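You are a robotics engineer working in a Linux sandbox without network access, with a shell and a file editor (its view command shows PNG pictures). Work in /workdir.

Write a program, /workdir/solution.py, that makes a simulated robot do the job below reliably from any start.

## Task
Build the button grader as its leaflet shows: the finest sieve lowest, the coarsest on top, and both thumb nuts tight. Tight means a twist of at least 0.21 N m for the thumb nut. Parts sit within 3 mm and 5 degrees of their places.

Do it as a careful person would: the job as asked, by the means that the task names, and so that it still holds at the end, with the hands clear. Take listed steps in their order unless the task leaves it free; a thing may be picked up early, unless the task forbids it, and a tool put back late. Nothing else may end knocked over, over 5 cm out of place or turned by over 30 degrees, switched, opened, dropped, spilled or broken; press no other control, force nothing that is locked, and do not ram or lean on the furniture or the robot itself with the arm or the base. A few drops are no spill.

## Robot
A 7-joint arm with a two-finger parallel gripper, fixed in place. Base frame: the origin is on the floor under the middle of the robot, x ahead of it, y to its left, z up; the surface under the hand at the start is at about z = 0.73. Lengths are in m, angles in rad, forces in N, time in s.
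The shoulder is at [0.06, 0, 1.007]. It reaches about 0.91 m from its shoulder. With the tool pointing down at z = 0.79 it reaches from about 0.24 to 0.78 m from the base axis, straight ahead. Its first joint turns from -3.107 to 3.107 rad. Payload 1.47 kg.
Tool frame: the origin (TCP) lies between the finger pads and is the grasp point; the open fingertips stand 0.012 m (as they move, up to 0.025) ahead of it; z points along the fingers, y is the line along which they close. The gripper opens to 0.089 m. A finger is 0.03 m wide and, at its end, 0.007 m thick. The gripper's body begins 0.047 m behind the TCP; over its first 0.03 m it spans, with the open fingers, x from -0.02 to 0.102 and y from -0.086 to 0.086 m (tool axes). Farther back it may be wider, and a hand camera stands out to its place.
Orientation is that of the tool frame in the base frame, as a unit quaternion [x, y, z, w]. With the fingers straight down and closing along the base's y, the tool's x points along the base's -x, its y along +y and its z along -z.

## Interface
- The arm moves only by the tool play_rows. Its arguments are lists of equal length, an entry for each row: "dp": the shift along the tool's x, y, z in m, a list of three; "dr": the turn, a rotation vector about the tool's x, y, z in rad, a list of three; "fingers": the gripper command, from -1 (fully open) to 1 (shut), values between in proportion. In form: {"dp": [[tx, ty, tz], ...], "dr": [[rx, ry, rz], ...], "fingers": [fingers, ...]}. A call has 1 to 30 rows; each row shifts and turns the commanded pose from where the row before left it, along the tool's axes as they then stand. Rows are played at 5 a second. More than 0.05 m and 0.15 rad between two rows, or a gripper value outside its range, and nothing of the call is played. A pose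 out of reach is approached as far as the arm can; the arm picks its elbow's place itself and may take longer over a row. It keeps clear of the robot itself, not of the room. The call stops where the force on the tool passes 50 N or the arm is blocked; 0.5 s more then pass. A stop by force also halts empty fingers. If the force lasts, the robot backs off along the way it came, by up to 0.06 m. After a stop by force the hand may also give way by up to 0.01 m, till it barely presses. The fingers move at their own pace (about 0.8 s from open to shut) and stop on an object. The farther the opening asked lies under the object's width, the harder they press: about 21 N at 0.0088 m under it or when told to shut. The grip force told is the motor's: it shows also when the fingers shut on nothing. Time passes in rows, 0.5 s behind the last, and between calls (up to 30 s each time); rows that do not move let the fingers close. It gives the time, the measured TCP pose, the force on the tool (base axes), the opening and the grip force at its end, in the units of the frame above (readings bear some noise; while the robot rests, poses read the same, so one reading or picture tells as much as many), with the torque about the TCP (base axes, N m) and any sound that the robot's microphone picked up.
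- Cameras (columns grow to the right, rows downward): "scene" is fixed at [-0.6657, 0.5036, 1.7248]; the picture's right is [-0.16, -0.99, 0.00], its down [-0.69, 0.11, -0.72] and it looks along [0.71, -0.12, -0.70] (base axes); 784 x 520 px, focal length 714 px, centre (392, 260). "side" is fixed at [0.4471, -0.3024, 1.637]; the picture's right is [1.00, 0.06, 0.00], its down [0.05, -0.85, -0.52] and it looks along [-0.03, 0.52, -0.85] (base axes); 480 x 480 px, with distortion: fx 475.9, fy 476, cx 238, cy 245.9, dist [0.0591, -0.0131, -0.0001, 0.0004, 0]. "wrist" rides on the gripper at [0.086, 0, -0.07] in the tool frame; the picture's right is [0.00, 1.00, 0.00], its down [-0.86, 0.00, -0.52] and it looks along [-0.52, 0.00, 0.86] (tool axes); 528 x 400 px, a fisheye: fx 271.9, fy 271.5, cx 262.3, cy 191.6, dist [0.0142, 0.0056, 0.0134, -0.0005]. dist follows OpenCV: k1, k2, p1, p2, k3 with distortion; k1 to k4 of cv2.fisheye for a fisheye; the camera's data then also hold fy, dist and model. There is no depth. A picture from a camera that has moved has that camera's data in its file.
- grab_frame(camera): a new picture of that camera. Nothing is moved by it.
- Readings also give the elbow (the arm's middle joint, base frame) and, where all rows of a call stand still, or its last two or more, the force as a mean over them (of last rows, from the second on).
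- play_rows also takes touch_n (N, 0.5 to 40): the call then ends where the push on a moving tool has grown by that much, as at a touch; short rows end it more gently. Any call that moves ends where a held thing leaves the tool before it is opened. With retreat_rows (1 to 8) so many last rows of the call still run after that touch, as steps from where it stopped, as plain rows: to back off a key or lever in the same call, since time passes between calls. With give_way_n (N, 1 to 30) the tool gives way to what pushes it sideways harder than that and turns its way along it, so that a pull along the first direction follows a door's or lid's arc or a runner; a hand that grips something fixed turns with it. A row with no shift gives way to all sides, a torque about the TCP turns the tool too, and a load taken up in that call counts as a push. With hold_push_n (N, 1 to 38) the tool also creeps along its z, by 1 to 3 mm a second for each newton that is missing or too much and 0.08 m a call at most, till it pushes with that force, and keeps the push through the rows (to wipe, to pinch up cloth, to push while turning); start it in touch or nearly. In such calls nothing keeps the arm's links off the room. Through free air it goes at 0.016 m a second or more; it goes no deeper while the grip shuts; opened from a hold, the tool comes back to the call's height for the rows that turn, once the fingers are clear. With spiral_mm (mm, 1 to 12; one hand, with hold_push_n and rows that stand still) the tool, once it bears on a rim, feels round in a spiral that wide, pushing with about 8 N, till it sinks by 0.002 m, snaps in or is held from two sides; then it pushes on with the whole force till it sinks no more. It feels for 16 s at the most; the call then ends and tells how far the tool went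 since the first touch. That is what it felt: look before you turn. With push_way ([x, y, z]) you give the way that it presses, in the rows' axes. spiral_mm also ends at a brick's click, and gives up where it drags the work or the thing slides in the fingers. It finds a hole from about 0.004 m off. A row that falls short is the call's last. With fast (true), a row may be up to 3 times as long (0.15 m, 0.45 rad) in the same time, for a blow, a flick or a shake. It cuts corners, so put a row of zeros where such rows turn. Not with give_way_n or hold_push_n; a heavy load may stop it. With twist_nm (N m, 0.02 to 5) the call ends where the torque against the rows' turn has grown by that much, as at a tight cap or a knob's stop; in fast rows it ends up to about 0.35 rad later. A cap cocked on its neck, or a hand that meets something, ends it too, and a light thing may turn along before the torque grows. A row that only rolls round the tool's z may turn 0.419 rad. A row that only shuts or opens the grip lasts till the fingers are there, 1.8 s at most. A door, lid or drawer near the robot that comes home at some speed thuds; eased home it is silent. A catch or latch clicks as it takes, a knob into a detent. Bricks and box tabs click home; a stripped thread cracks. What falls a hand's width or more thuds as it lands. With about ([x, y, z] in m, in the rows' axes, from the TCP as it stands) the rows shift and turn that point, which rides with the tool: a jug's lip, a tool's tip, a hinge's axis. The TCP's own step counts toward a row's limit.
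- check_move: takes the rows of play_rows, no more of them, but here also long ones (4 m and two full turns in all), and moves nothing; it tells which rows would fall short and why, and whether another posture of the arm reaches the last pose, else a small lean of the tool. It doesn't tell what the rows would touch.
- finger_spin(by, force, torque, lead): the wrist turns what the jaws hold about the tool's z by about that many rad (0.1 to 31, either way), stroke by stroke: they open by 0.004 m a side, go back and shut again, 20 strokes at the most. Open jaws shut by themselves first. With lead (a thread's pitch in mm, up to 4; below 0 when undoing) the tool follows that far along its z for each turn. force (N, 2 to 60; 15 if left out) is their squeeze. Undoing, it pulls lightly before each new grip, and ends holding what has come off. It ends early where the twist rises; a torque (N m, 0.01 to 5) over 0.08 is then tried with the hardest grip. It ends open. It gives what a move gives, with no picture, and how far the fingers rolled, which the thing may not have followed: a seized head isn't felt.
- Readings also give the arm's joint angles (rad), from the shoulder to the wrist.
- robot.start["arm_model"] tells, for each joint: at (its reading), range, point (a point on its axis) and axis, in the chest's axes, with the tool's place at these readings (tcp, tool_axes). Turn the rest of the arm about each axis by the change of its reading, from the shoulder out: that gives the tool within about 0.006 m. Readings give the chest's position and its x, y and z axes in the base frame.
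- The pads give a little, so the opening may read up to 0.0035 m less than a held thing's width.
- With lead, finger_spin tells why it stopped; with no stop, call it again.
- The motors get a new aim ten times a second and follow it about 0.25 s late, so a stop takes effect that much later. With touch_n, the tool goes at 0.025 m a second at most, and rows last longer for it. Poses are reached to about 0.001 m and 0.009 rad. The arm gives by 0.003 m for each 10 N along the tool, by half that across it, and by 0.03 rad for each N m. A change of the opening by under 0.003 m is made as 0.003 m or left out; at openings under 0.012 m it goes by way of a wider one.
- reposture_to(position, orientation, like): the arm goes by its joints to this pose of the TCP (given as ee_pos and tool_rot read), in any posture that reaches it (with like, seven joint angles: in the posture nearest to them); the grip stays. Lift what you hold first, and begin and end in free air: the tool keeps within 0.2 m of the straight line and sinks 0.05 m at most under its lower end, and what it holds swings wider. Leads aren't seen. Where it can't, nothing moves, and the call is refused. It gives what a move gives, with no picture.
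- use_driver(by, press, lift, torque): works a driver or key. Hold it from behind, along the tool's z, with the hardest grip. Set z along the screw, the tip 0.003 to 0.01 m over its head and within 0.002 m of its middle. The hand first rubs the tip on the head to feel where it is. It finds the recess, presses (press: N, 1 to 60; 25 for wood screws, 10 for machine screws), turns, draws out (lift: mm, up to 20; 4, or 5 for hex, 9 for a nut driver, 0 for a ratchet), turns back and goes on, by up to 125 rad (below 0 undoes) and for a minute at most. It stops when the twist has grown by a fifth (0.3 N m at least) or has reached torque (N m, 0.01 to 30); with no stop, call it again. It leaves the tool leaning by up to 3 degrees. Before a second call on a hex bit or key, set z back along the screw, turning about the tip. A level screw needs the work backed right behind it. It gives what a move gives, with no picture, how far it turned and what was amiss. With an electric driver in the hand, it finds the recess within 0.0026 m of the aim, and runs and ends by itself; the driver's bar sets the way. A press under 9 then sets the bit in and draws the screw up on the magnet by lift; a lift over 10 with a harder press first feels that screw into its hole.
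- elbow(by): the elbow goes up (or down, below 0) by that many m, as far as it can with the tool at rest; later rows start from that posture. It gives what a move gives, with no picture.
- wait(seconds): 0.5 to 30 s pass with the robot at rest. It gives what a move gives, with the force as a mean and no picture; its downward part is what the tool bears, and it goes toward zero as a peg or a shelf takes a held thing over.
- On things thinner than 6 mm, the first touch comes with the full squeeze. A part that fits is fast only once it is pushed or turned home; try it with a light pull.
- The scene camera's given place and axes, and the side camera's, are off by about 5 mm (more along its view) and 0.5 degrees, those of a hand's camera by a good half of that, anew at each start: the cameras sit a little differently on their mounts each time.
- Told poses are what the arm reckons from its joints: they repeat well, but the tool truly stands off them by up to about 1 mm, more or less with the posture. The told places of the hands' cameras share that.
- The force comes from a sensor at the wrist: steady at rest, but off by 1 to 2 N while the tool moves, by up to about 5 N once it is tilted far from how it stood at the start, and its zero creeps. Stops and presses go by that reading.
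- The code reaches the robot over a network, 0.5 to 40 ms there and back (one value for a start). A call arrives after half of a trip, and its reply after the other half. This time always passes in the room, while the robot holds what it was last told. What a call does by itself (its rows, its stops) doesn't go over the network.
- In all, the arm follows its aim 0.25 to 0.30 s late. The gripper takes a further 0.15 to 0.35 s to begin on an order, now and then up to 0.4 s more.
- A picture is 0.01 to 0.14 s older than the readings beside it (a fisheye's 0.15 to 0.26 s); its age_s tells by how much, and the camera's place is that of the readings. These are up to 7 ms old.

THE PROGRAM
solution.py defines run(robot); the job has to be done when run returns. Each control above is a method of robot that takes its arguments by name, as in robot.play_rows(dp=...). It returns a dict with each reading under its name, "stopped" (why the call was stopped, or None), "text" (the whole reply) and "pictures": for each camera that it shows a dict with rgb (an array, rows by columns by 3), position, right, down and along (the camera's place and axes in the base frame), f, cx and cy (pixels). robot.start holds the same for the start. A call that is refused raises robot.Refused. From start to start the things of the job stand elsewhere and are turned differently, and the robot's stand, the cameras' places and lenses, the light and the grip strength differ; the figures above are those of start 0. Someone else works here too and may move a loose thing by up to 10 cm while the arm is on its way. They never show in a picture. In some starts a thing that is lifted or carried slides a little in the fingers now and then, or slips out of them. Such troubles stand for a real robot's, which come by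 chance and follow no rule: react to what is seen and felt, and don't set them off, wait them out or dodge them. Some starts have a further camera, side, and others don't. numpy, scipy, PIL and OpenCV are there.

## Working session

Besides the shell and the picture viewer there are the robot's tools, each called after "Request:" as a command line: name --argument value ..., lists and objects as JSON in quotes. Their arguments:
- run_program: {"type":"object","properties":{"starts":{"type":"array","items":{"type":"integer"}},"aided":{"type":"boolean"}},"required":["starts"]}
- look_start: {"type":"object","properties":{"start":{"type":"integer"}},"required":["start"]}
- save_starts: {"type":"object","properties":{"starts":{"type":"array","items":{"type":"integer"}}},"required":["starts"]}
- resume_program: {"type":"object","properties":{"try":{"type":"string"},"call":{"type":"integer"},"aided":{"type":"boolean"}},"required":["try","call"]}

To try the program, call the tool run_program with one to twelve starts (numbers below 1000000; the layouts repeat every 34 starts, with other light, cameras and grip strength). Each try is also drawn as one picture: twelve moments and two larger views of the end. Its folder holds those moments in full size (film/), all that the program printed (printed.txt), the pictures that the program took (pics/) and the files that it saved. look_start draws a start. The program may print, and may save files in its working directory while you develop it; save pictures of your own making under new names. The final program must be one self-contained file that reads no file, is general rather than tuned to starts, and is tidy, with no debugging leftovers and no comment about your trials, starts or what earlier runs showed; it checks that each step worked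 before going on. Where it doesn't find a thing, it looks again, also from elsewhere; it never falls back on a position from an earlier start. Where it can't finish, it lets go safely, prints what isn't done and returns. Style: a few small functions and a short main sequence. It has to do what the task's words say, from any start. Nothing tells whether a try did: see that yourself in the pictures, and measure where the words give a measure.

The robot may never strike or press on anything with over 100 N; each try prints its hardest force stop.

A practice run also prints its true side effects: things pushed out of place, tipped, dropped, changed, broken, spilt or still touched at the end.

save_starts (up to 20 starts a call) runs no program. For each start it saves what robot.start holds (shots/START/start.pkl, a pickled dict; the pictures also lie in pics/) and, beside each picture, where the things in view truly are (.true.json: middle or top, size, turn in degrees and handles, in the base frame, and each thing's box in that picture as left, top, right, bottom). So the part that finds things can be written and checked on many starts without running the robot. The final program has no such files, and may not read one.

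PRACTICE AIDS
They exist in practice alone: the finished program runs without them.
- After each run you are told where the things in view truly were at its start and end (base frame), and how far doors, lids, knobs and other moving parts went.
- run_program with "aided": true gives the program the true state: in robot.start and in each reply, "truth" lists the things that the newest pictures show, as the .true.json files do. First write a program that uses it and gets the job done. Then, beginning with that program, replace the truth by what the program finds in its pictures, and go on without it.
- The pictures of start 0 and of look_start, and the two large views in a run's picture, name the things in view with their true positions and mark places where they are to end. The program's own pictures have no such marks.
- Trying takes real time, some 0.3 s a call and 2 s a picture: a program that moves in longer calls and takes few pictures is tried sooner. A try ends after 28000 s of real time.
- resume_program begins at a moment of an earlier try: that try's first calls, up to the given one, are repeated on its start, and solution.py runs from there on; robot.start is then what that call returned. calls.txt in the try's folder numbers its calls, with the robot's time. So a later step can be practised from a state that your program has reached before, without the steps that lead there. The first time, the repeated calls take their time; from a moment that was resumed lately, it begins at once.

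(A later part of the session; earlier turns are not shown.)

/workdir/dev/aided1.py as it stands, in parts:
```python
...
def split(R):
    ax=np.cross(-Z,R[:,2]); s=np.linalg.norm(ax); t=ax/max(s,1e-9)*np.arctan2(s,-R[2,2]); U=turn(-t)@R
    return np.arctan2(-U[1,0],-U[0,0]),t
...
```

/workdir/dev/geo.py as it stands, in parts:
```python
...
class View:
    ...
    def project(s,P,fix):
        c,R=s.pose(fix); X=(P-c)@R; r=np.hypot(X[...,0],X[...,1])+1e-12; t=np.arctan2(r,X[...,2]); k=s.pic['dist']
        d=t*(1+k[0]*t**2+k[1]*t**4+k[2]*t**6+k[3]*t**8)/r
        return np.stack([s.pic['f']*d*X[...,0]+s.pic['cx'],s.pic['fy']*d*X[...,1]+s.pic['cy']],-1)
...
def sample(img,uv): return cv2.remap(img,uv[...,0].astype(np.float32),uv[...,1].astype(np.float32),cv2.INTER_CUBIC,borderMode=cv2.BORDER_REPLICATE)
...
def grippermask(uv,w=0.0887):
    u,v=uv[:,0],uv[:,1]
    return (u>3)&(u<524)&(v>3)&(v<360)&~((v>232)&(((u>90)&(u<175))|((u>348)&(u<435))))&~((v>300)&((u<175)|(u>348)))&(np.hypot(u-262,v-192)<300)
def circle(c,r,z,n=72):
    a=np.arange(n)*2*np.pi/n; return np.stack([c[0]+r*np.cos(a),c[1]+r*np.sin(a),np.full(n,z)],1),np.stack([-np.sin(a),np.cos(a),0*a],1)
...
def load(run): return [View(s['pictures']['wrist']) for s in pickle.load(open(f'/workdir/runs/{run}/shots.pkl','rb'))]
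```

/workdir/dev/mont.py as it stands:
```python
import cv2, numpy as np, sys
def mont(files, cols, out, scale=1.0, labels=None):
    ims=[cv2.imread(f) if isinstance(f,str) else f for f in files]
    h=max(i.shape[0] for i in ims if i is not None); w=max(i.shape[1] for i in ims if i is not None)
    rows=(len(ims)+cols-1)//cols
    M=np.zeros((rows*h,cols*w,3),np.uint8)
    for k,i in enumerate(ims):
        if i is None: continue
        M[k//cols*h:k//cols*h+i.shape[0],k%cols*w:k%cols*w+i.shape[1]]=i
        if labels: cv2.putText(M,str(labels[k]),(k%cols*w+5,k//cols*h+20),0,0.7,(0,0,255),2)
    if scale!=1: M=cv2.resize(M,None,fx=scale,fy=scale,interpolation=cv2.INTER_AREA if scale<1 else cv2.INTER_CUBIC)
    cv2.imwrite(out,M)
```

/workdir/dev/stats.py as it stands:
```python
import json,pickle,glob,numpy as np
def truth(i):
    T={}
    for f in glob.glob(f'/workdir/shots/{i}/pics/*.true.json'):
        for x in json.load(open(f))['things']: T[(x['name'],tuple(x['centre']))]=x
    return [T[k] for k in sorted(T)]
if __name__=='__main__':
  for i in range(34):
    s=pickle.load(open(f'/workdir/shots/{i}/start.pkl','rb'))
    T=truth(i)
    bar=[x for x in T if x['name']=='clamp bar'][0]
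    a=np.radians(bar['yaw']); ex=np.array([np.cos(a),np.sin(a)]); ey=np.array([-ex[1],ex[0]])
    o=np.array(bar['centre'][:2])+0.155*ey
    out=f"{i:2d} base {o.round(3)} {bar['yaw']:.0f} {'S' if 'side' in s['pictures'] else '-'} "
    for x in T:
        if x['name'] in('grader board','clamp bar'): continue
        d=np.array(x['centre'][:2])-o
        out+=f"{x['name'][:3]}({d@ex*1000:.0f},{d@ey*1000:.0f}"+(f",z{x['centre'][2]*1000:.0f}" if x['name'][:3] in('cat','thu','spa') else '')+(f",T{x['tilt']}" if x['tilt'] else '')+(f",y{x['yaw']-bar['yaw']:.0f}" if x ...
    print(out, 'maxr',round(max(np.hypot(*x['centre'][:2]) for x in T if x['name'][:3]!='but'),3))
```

View /workdir/dev/a.png

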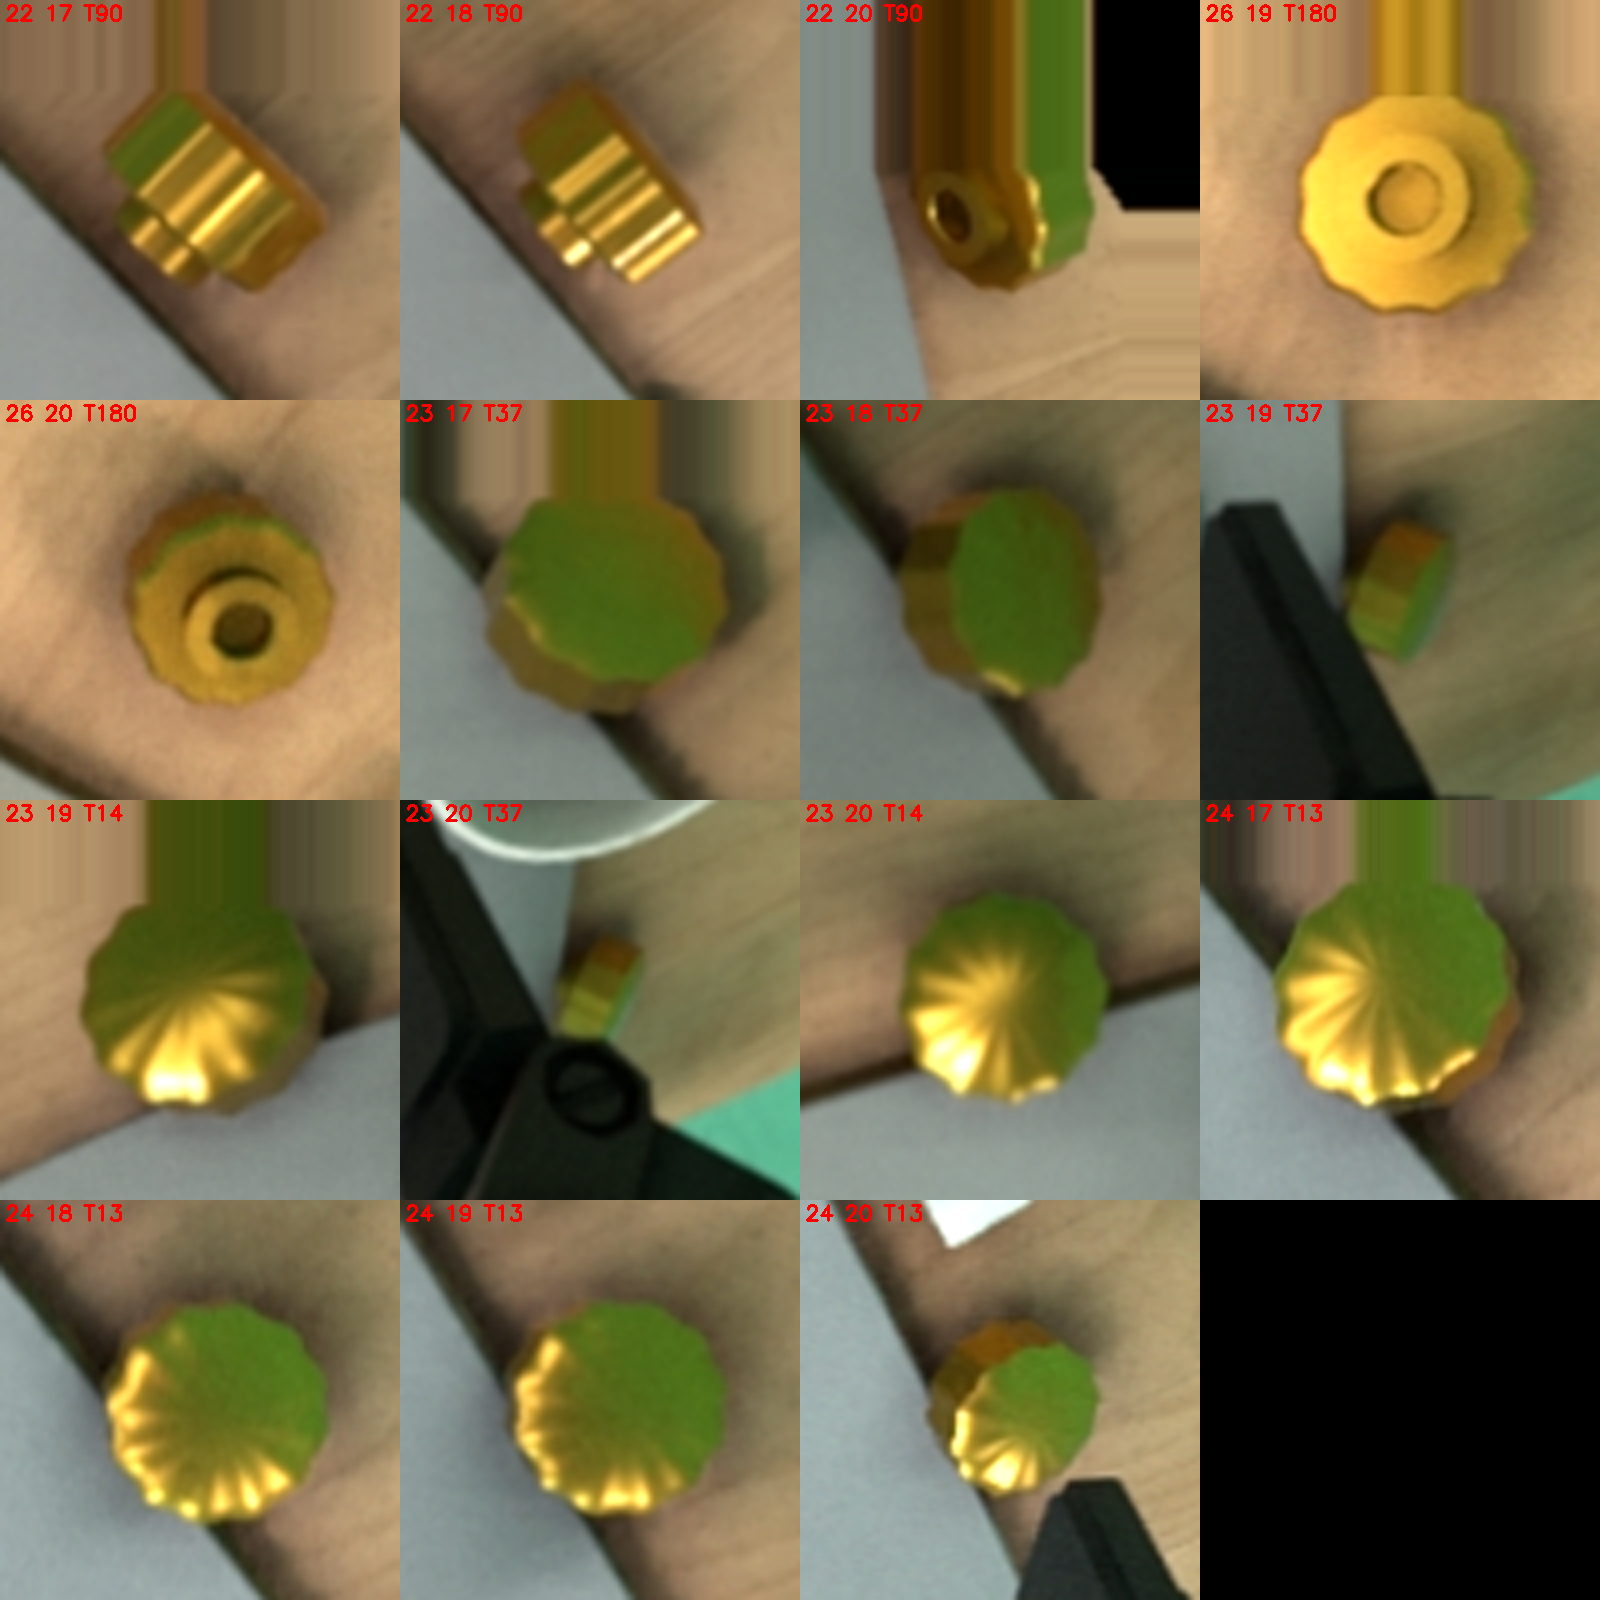

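```bash
cd /workdir/dev; cat > v3.py <<'E'
from geo import *
from mont import mont
import glob
ims=[];L=[]
for st in (22,26,23,24,10,13):
    S=pickle.load(open(f'../runs/010_start{st}/shots.pkl','rb'))
    for i,s in enumerate(S):
        if s['tag']=='hand':
            for k,p in s['pictures'].items():
                print(st,i,k,p['rgb'].shape)
                if k=='side' and len(ims)<4: ims.append(p['rgb'][:,:,::-1].copy()); L.append(f'{st}')
for st in (0,5,12,18):
    p=pickle.load(open(f'../shots/{st}/start.pkl','rb'))
    q=p['pictures']['scene']; X=(np.array(p['ee_pos'])+[0,0,.1]-q['position'])@np.column_stack([q['right'],q['down'],q['along']]); uv=q['f']*X[:2]/X[2]+[q['cx'],q['cy']]
    ims.append(cv2.resize(cv2.getRectSubPix(q['rgb'],(240,240),tuple(map(float,uv)))[:,:,::-1],None,fx=2,fy=2,interpolation=cv2.INTER_CUBIC)); L.append(st)
mont(ims,4,'a.png',1,L)
S=pickle.load(open('../runs/004_start0/shots.pkl','rb'))
print([(i,s.get('width'),s.get('state',{}).get('width')) for i,s in enumerate(S)])
print(p['arm_model'])
E
python v3.py
```

```text
22 9 scene (520, 784, 3)
22 10 side (480, 480, 3)
26 9 scene (520, 784, 3)
26 10 side (480, 480, 3)
23 9 scene (520, 784, 3)
23 10 side (480, 480, 3)
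24 9 scene (520, 784, 3)
24 10 side (480, 480, 3)
10 9 scene (520, 784, 3)
10 10 side (480, 480, 3)
13 9 scene (520, 784, 3)
13 10 side (480, 480, 3)
[(0, None, 0.0887), (1, None, 0.0887), (2, None, 0.0887), (3, None, 0.0887), (4, None, 0.0887), (5, None, 0.0887), (6, None, 0.0887), (7, None, 0.0887), (8, None, 0.0887), (9, None, 0.0668), (10, None, 0.044), (11, None, 0.0312), (12, None, 0.018), (13, None, 0.0085), (14, None, 0.0)]
{'at': [1.28142, -0.33406, -0.01274, 2.23489, -0.00384, 1.24093, -1.87187], 'range': [[-3.05433, 3.05433], [-2.02458, 2.05949], [-3.05433, 3.05433], [-0.05236, 3.15905], [-3.05433, 3.05433], [-1.65806, 3.10669], [-3.05433, 3.05433]], 'point': [[0.06, 0.0, 0.0], [0.06, 0.0, 0.0], [0.0326, -0.0921, 0.2768], [0.0474, -0.0447, 0.294], [0.1509, 0.2887, 0.2563], [0.1509, 0.2887, 0.2563], [0.1733, 0.3613, 0.1593]], 'axis': [[0.0, 0.0, 1.0], [-0.9584, 0.2853, 0.0], [-0.0936, -0.3143, 0.9447], [-0.9549, 0.2968, 0.0042], [0.2795, 0.9038, -0.3241], [-0.9553, 0.2956, 0.0005], [-0.0005, 0.0, -1.0]], 'slides': [False, False, False, False, False, False, False], 'tcp': [0.1732, 0.3613, 0.0095], 'tool_axes': [[-1.0, -0.0011, 0.0005], [-0.0011, 1.0, 0.0], [-0.0005, 0.0, -1.0]]}
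```

View /workdir/dev/a.png

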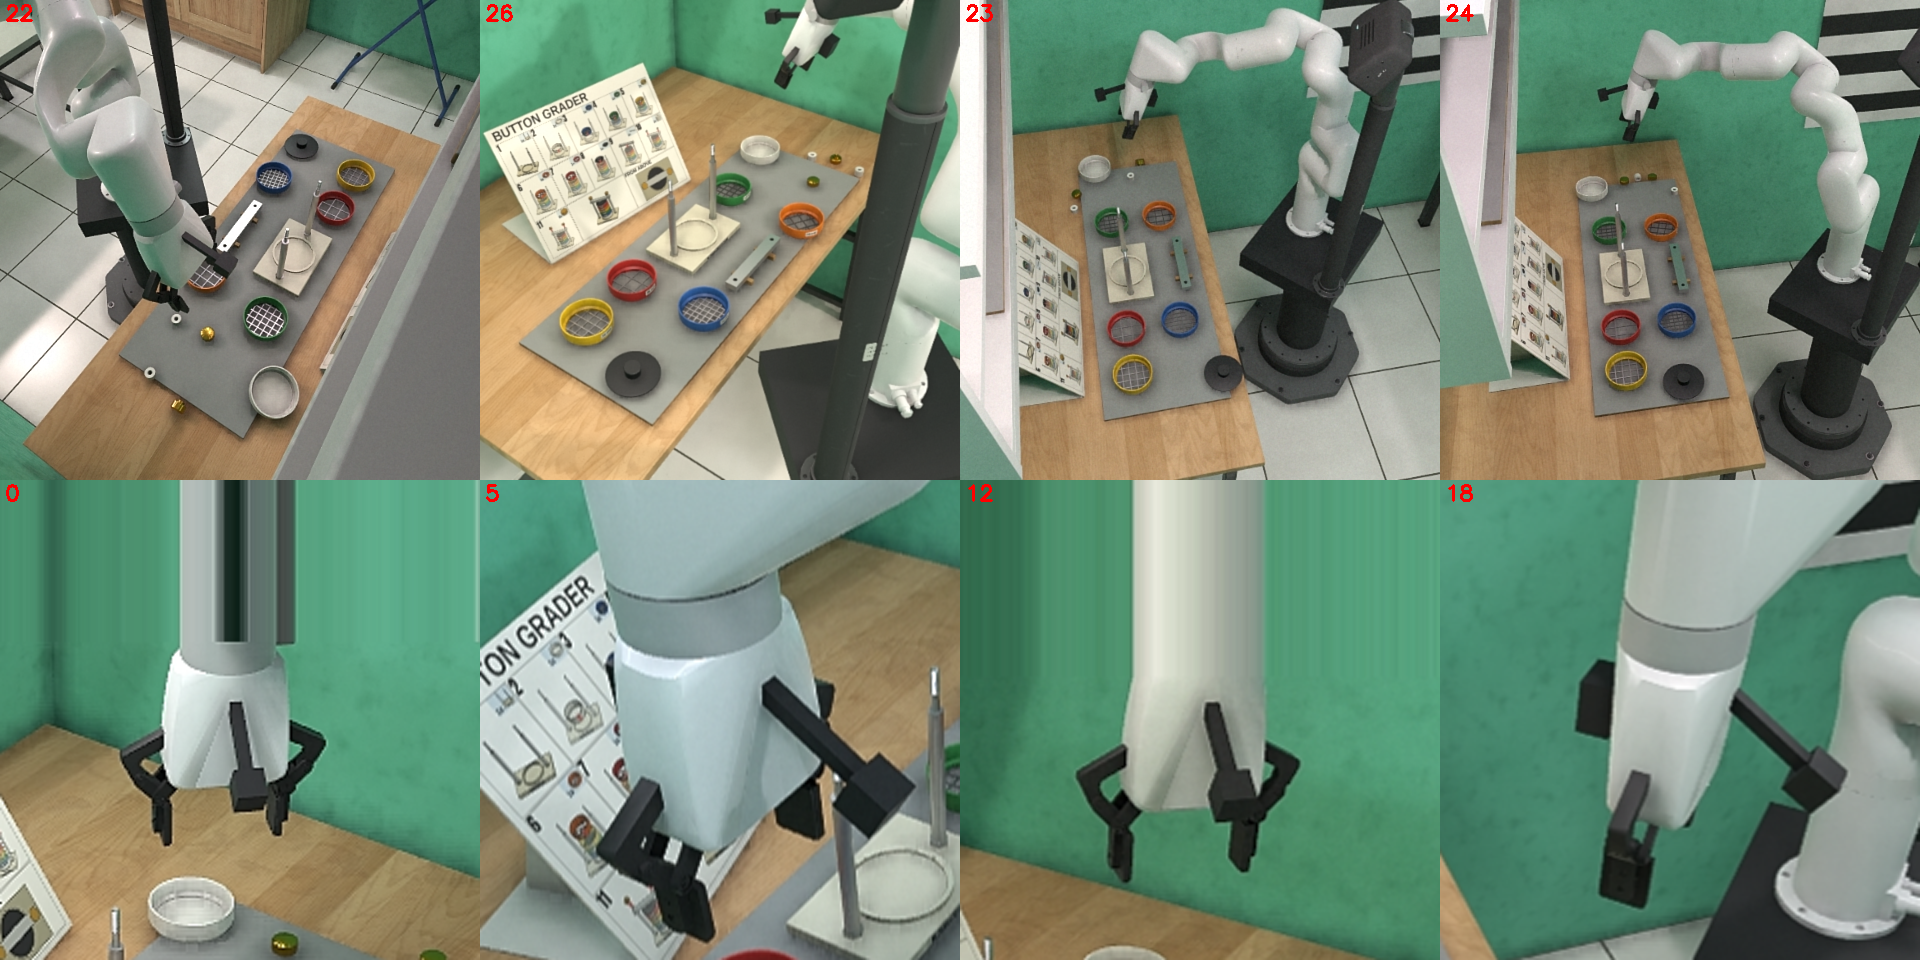

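```bash
cd /workdir/dev; cat > v4.py <<'E'
import pickle,numpy as np,cv2
from stats import truth
from mont import mont
def frame(st):
    bar=[x for x in truth(st) if x['name']=='clamp bar'][0]; a=np.radians(bar['yaw']); ex=np.array([np.cos(a),np.sin(a),0]); ey=np.cross([0,0,1],ex)
    return np.array(bar['centre'])*[1,1,0]+0.155*ey,ex,ey
def proj(q,P):
    X=(np.array(P)-q['position'])@np.column_stack([q['right'],q['down'],q['along']])
    K=np.array([[q['f'],0,q['cx']],[0,q.get('fy',q['f']),q['cy']],[0,0,1]])
    return cv2.projectPoints(X.reshape(-1,3),np.zeros(3),np.zeros(3),K,np.array(q.get('dist',[0]*5),float))[0].reshape(-1,2)
if __name__=='__main__':
  ims=[];L=[]
  for st in range(34):
    p=pickle.load(open(f'../shots/{st}/start.pkl','rb')); B,ex,ey=frame(st)
    if 'side' not in p['pictures']: continue
    q=p['pictures']['side']; d=np.array(q['position'])-B
    print(st,np.round([d@ex,d@ey,d[2]],2),end='; ')
    im=q['rgb'][:,:,::-1].copy()
    for y,z,col in[(0.45,0.73,(0,0,255)),(-0.27,0.73,(0,0,255))]:
        uv=proj(q,[B+ex*x+ey*y+[0,0,z] for x in np.arange(-.6,.7,.1)])
        for u in uv: cv2.circle(im,tuple(int(k) for k in np.clip(u,-999,999)),2,col,-1)
    ims.append(im);L.append(st)
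  mont(ims[:20],5,'a.png',0.8,L)
E
python v4.py
```

```text
0 [ 0.53 -0.45  1.64]; 1 [-1.11 -1.1   1.77]; 2 [-1.1  -1.04  1.91]; 3 [-1.02 -1.11  1.74]; 4 [-0.94  0.06  1.77]; 5 [ 0.44 -0.39  2.11]; 6 [-1.05 -0.82  2.04]; 7 [-0.85 -0.23  1.13]; 8 [-0.81  0.17  1.89]; 9 [-1.13 -0.86  1.97]; 10 [-0.74 -0.38  1.51]; 11 [-0.89 -0.75  1.6 ]; 12 [-1.07  0.16  1.61]; 13 [-1.41  0.09  1.81]; 14 [-1.68 -0.93  1.96]; 15 [-0.95 -0.55  1.65]; 16 [-1.01 -0.77  2.1 ]; 17 [ 0.29 -0.29  1.84]; 18 [-0.9  -0.69  1.7 ]; 19 [-0.59  0.1   1.63]; 20 [-0.74 -0.1   1.37]; 21 [ 0.08 -0.36  1.86]; 22 [0.54 0.17 1.65]; 23 [-1.07  0.    2.27]; 24 [-1.25  0.05  2.08]; 25 [-0.86  0.01  1.91]; 26 [-0.87 -0.64  1.71]; 27 [-0.62  0.12  1.54]; 28 [-1.05 -0.98  1.96]; 29 [-0.55  0.09  1.61]; 30 [-1.17 -0.96  1.84]; 31 [-0.54  0.06  1.73]; 32 [0.51 0.09 1.69]; 33 [ 0.49 -0.75  1.45]; 
```

View /workdir/dev/a.png

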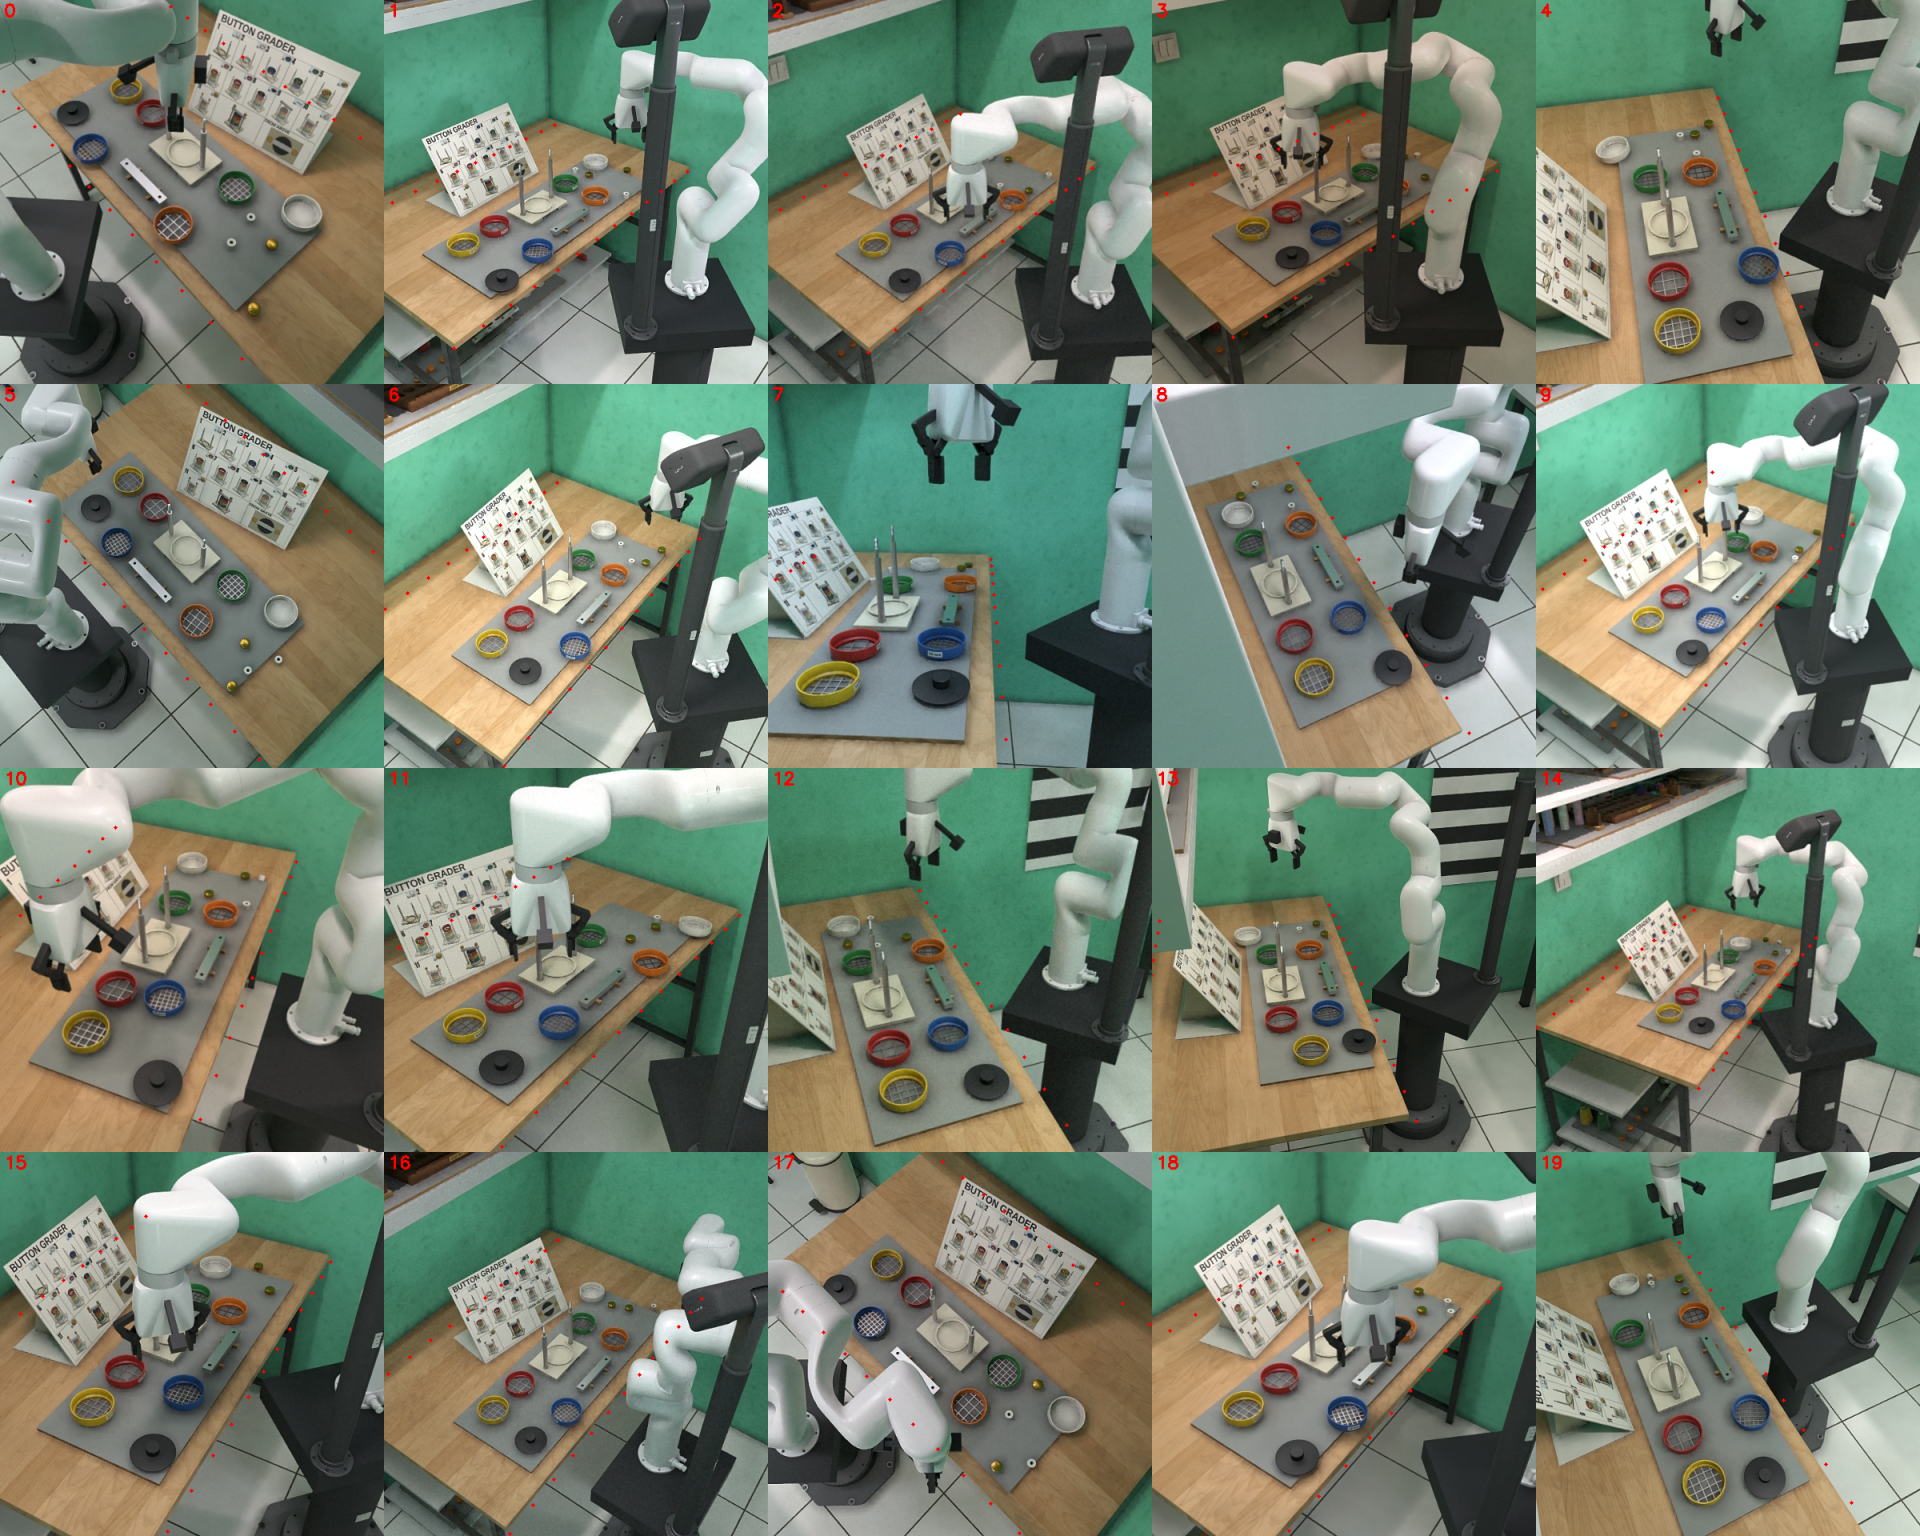

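```bash
cd /workdir/dev; cat > v5.py <<'E'
from v4 import *
def ray(q,uv):
    K=np.array([[q['f'],0,q['cx']],[0,q.get('fy',q['f']),q['cy']],[0,0,1]])
    x=cv2.undistortPoints(np.array([[uv]],float),K,np.array(q['dist'],float))[0,0]
    return np.array(q['position']),np.column_stack([q['right'],q['down'],q['along']])@[x[0],x[1],1]
A=[];b=[]
for st,uv in [(14,((1640-1536)/.8,(818-768)/.8)),(23,(1017-960,150)),(24,(1515-1440,200)),(6,((420-384)/.8,(425-384)/.8))]:
    q=pickle.load(open(f'../shots/{st}/start.pkl','rb'))['pictures']['side']; B,ex,ey=frame(st)
    c,d=ray(q,uv); c2=np.array([(c-B)@ey,c[2]]); d2=np.array([d@ey,d[2]]); n=np.array([-d2[1],d2[0]]); n/=np.linalg.norm(n)
    A.append(n); b.append(n@c2)
print(np.linalg.lstsq(np.array(A),np.array(b),rcond=None))
for st,uv in [(14,((1693-1536)/.8,(898-768)/.8)),(2,((957-768)/.8,(110)/.8)),(10,(296/.8,(851-768)/.8))]:
    q=pickle.load(open(f'../shots/{st}/start.pkl','rb'))['pictures']['side']; B,ex,ey=frame(st)
    c,d=ray(q,uv); P=c+d*(0.73-c[2])/d[2]-B; print(P@ex,P@ey)
from geo import *
S=pickle.load(open('../runs/004_start0/shots.pkl','rb')); fix=np.load('fix0.npy')
ims=[]
for i in (8,9,10,11,12,14):
    s=S[i]; v=View(s['pictures']['wrist']); st=s['state']; w=st['width']; p=np.array(st['ee_pos']); R=Rot.from_quat(st['tool_rot']).as_matrix()
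    im=cv2.resize(np.clip(v.rgb[170:,60:470,::-1]/255,0,1)**.5*255,None,fx=1.6,fy=1.6,interpolation=cv2.INTER_CUBIC).astype(np.uint8)
    t=np.interp(w,[0,.0085,.018,.031,.044,.067,.0887],[.024,.0247,.025,.0245,.0234,.0192,.012])
    for (x,y0,y1,z0,z1),col in [((.015,0,.007,0,.01),(0,0,255)),((.015,0,.012,.01,.045),(0,255,0)),((.014,.005,.028,.045,.07),(255,0,0))]:
        P=np.array([[sx*x,w/2+y,t-z] for sx in(-1,1) for y in(y0,y1) for z in(z0,z1)])
        uv=(v.project(p+P@R.T,fix)-[60,170])*1.6
        cv2.polylines(im,[cv2.convexHull(uv.astype(np.int32))],True,col,1)
    ims.append(im)
mont(ims,3,'a.png')
E
python v5.py
```

```text
(array([0.16584447, 1.4651416 ]), array([0.0001572]), np.int32(2), array([1.80053608, 0.87067205]))
0.7477507395666553 0.5415661398475364
0.6207475259231001 0.4900833558719443
0.6742708376209935 -0.2531830094324125
```

View /workdir/dev/a.png

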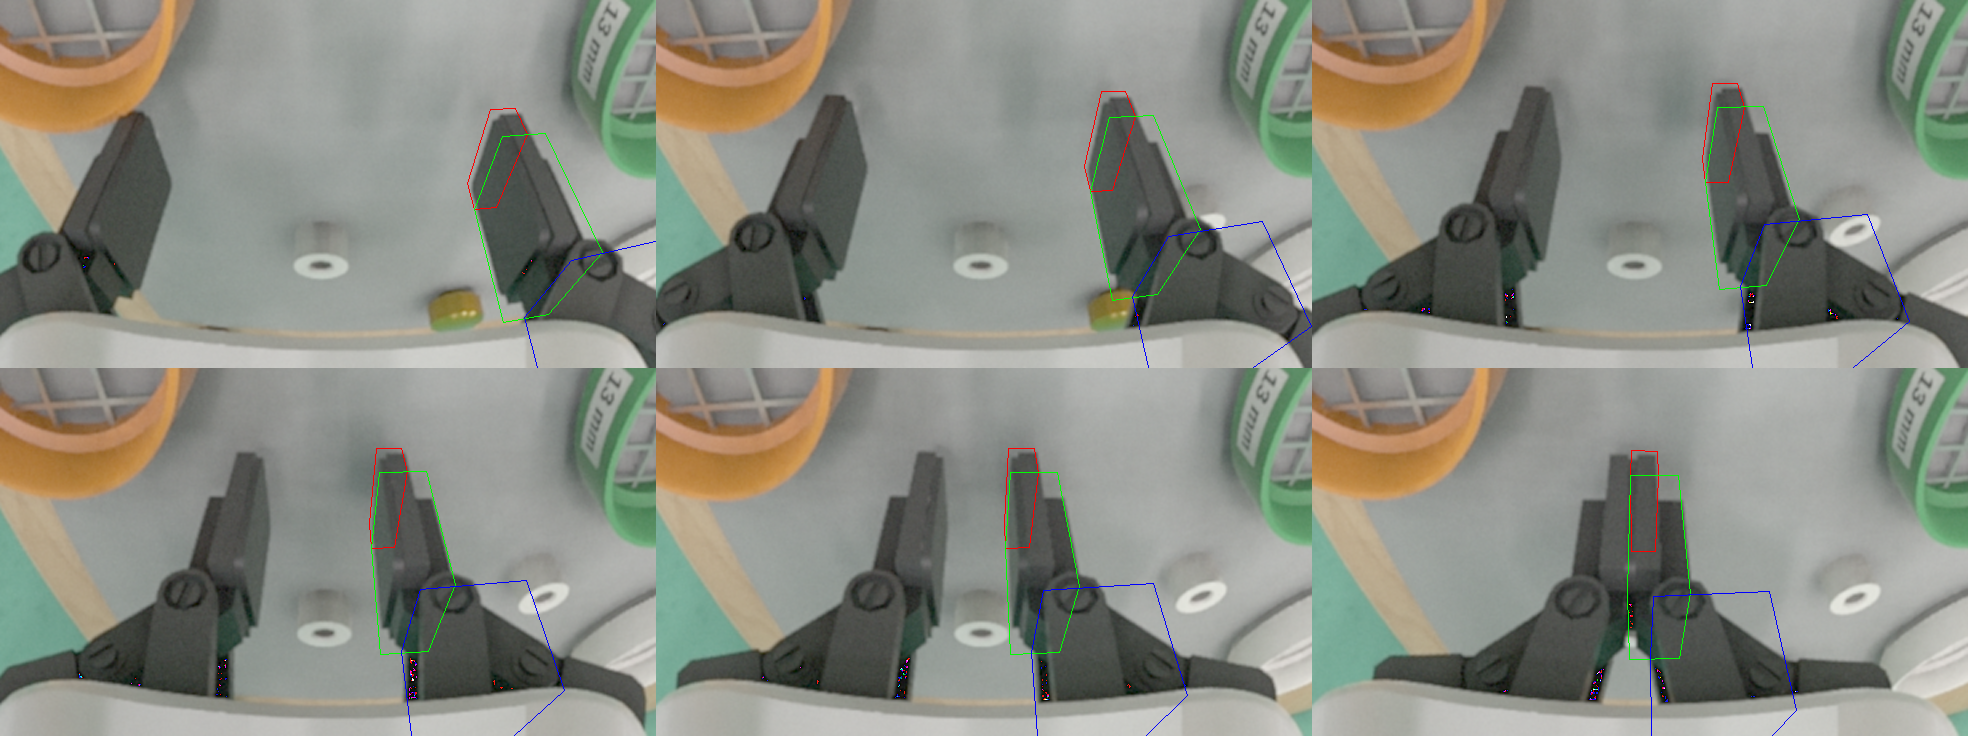

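```bash
cd /workdir/dev; cat > c1.py <<'E'
from geo import *
from stats import truth
from v4 import frame
from mont import mont
import os,collections
D=collections.defaultdict(list); ims=[]
for st in sorted(map(int,os.listdir('../shots'))):
    p=pickle.load(open(f'../shots/{st}/start.pkl','rb')); v=View(p['pictures']['wrist']); B,ex,ey=frame(st)
    ims.append(v.pic['rgb'][:,:,::-1])
    g=np.array([B+ex*x+ey*y+[0,0,.739] for x in np.arange(-.4,.4,.02) for y in np.arange(-.2,.1,.02)]); uv=v.project(g,np.zeros(6)); ok=grippermask(uv)
    if ok.sum()<50: continue
    ref=np.median(sample(v.rgb,uv[ok][None])[0],0); lev=np.median(v.rgb[:300].min(2)); D['board'].append(np.r_[ref,lev])
    for x in truth(st):
        r={'sieve':.0487,'pan':.03,'cover':.035,'collar':.0075,'nut':.006,'base':.035}.get(x['name'].split()[-1])
        if not r or x['tilt']>10: continue
        P,_=circle(x['centre'],r,{.0487:.764,.03:.742,.035:.752}.get(r,x['foot_top_z'][1]),24); uv=v.project(P,np.zeros(6)); ok=grippermask(uv)
        if ok.sum()>20: D[x['name']].append(np.r_[np.median(sample(v.rgb,uv[ok][None])[0],0),lev])
for k,a in D.items():
    a=np.array(a,np.float32); h=cv2.cvtColor(a[None,:,:3].copy(),cv2.COLOR_RGB2HSV)[0]
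    h[:,0]=(h[:,0]+60)%360-60
    q=lambda z:np.percentile(z,[0,10,50,90,100]).round(2)
    print(k,len(a),'H',q(h[:,0]).round(),'S',q(h[:,1]),'min/lev',q(a[:,:3].min(1)/a[:,3]),'max/lev',q(a[:,:3].max(1)/a[:,3]))
print(np.array(D['board']).round().T)
mont(ims,8,'a.png',0.48)
E
python c1.py
```

```text
board 40 H [-16.  38.  66. 171. 202.] S [0.02 0.02 0.06 0.13 0.17] min/lev [1.05 1.09 1.17 1.29 1.43] max/lev [1.08 1.12 1.26 1.42 1.6 ]
catch pan 20 H [15. 39. 50. 79. 98.] S [0.01 0.03 0.08 0.13 0.18] min/lev [1.08 1.3  1.54 1.67 1.86] max/lev [1.23 1.44 1.64 1.97 2.2 ]
grader base 26 H [33. 39. 46. 66. 75.] S [0.08 0.1  0.13 0.21 0.24] min/lev [1.48 1.51 1.61 1.73 1.89] max/lev [1.65 1.74 1.9  2.09 2.46]
green sieve 27 H [ 88. 101. 128. 136. 143.] S [0.17 0.23 0.35 0.52 0.55] min/lev [0.37 0.43 0.63 0.91 1.09] max/lev [0.81 0.84 1.   1.19 1.45]
orange sieve 24 H [20. 23. 25. 29. 30.] S [0.35 0.44 0.58 0.75 0.79] min/lev [0.24 0.33 0.59 0.85 0.99] max/lev [1.04 1.25 1.45 1.84 1.9 ]
red sieve 24 H [-3.  1.  2.  5. 13.] S [0.27 0.38 0.63 0.73 0.77] min/lev [0.24 0.28 0.5  0.87 1.  ] max/lev [0.87 0.99 1.28 1.48 1.6 ]
spacer collar 43 H [ 37.  41.  63. 161. 195.] S [0.01 0.03 0.07 0.18 0.24] min/lev [0.83 1.15 1.54 1.91 2.22] max/lev [0.88 1.29 1.69 2.07 2.36]
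thumb nut 41 H [38. 46. 71. 81. 85.] S [0.19 0.5  0.74 0.79 0.83] min/lev [0.14 0.17 0.22 0.42 0.93] max/lev [0.65 0.7  0.83 1.26 1.99]
blue sieve 20 H [210. 215. 218. 222. 232.] S [0.22 0.3  0.44 0.6  0.75] min/lev [0.22 0.4  0.65 0.91 1.12] max/lev [0.88 0.94 1.2  1.36 1.56]
sieve cover 16 H [-34.  37. 193. 237. 262.] S [0.   0.01 0.05 0.12 0.14] min/lev [0.52 0.57 0.62 0.67 0.7 ] max/lev [0.59 0.6  0.64 0.71 0.81]
yellow sieve 20 H [38. 42. 45. 48. 49.] S [0.42 0.45 0.61 0.77 0.83] min/lev [0.2  0.31 0.62 0.89 1.16] max/lev [1.19 1.35 1.55 1.76 2.12]
[[123. 120. 121. 125. 149. 100. 133. 129. 109. 143. 109. 109. 123. 113. 123. 106. 103. 119. 137. 124. 118. 122. 109. 103. 121. 133. 116. 111. 122. 156. 144. 114. 142. 130. 108. 120. 110. 113. 105.
  112.]
 [125. 122. 119. 120. 142. 102. 133. 134. 109. 151. 109. 112. 123. 112. 116. 106. 105. 117. 138. 130. 119. 130. 110. 106. 128. 140. 113. 109. 124. 155. 144. 111. 144. 131. 110. 120. 119. 118.  98.
  111.]
 [119. 122. 109. 105. 129.  96. 126. 137. 103. 150.  98. 104. 110.  97. 108. 100.  98. 110. 131. 120. 113. 125. 108. 100. 128. 136. 104. 109. 123. 150. 132. 105. 135. 128. 108. 112. 121. 113.  87.
  109.]
 [107. 105.  92.  90.  93.  92. 106. 106.  89. 135.  88.  87. 101.  75.  99.  90.  73.  89. 102.  84. 103. 102.  99.  93.  96. 110.  92.  96. 103. 119. 120.  93. 107. 117.  83.  91.  88.  97.  74.
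  104.]]
```

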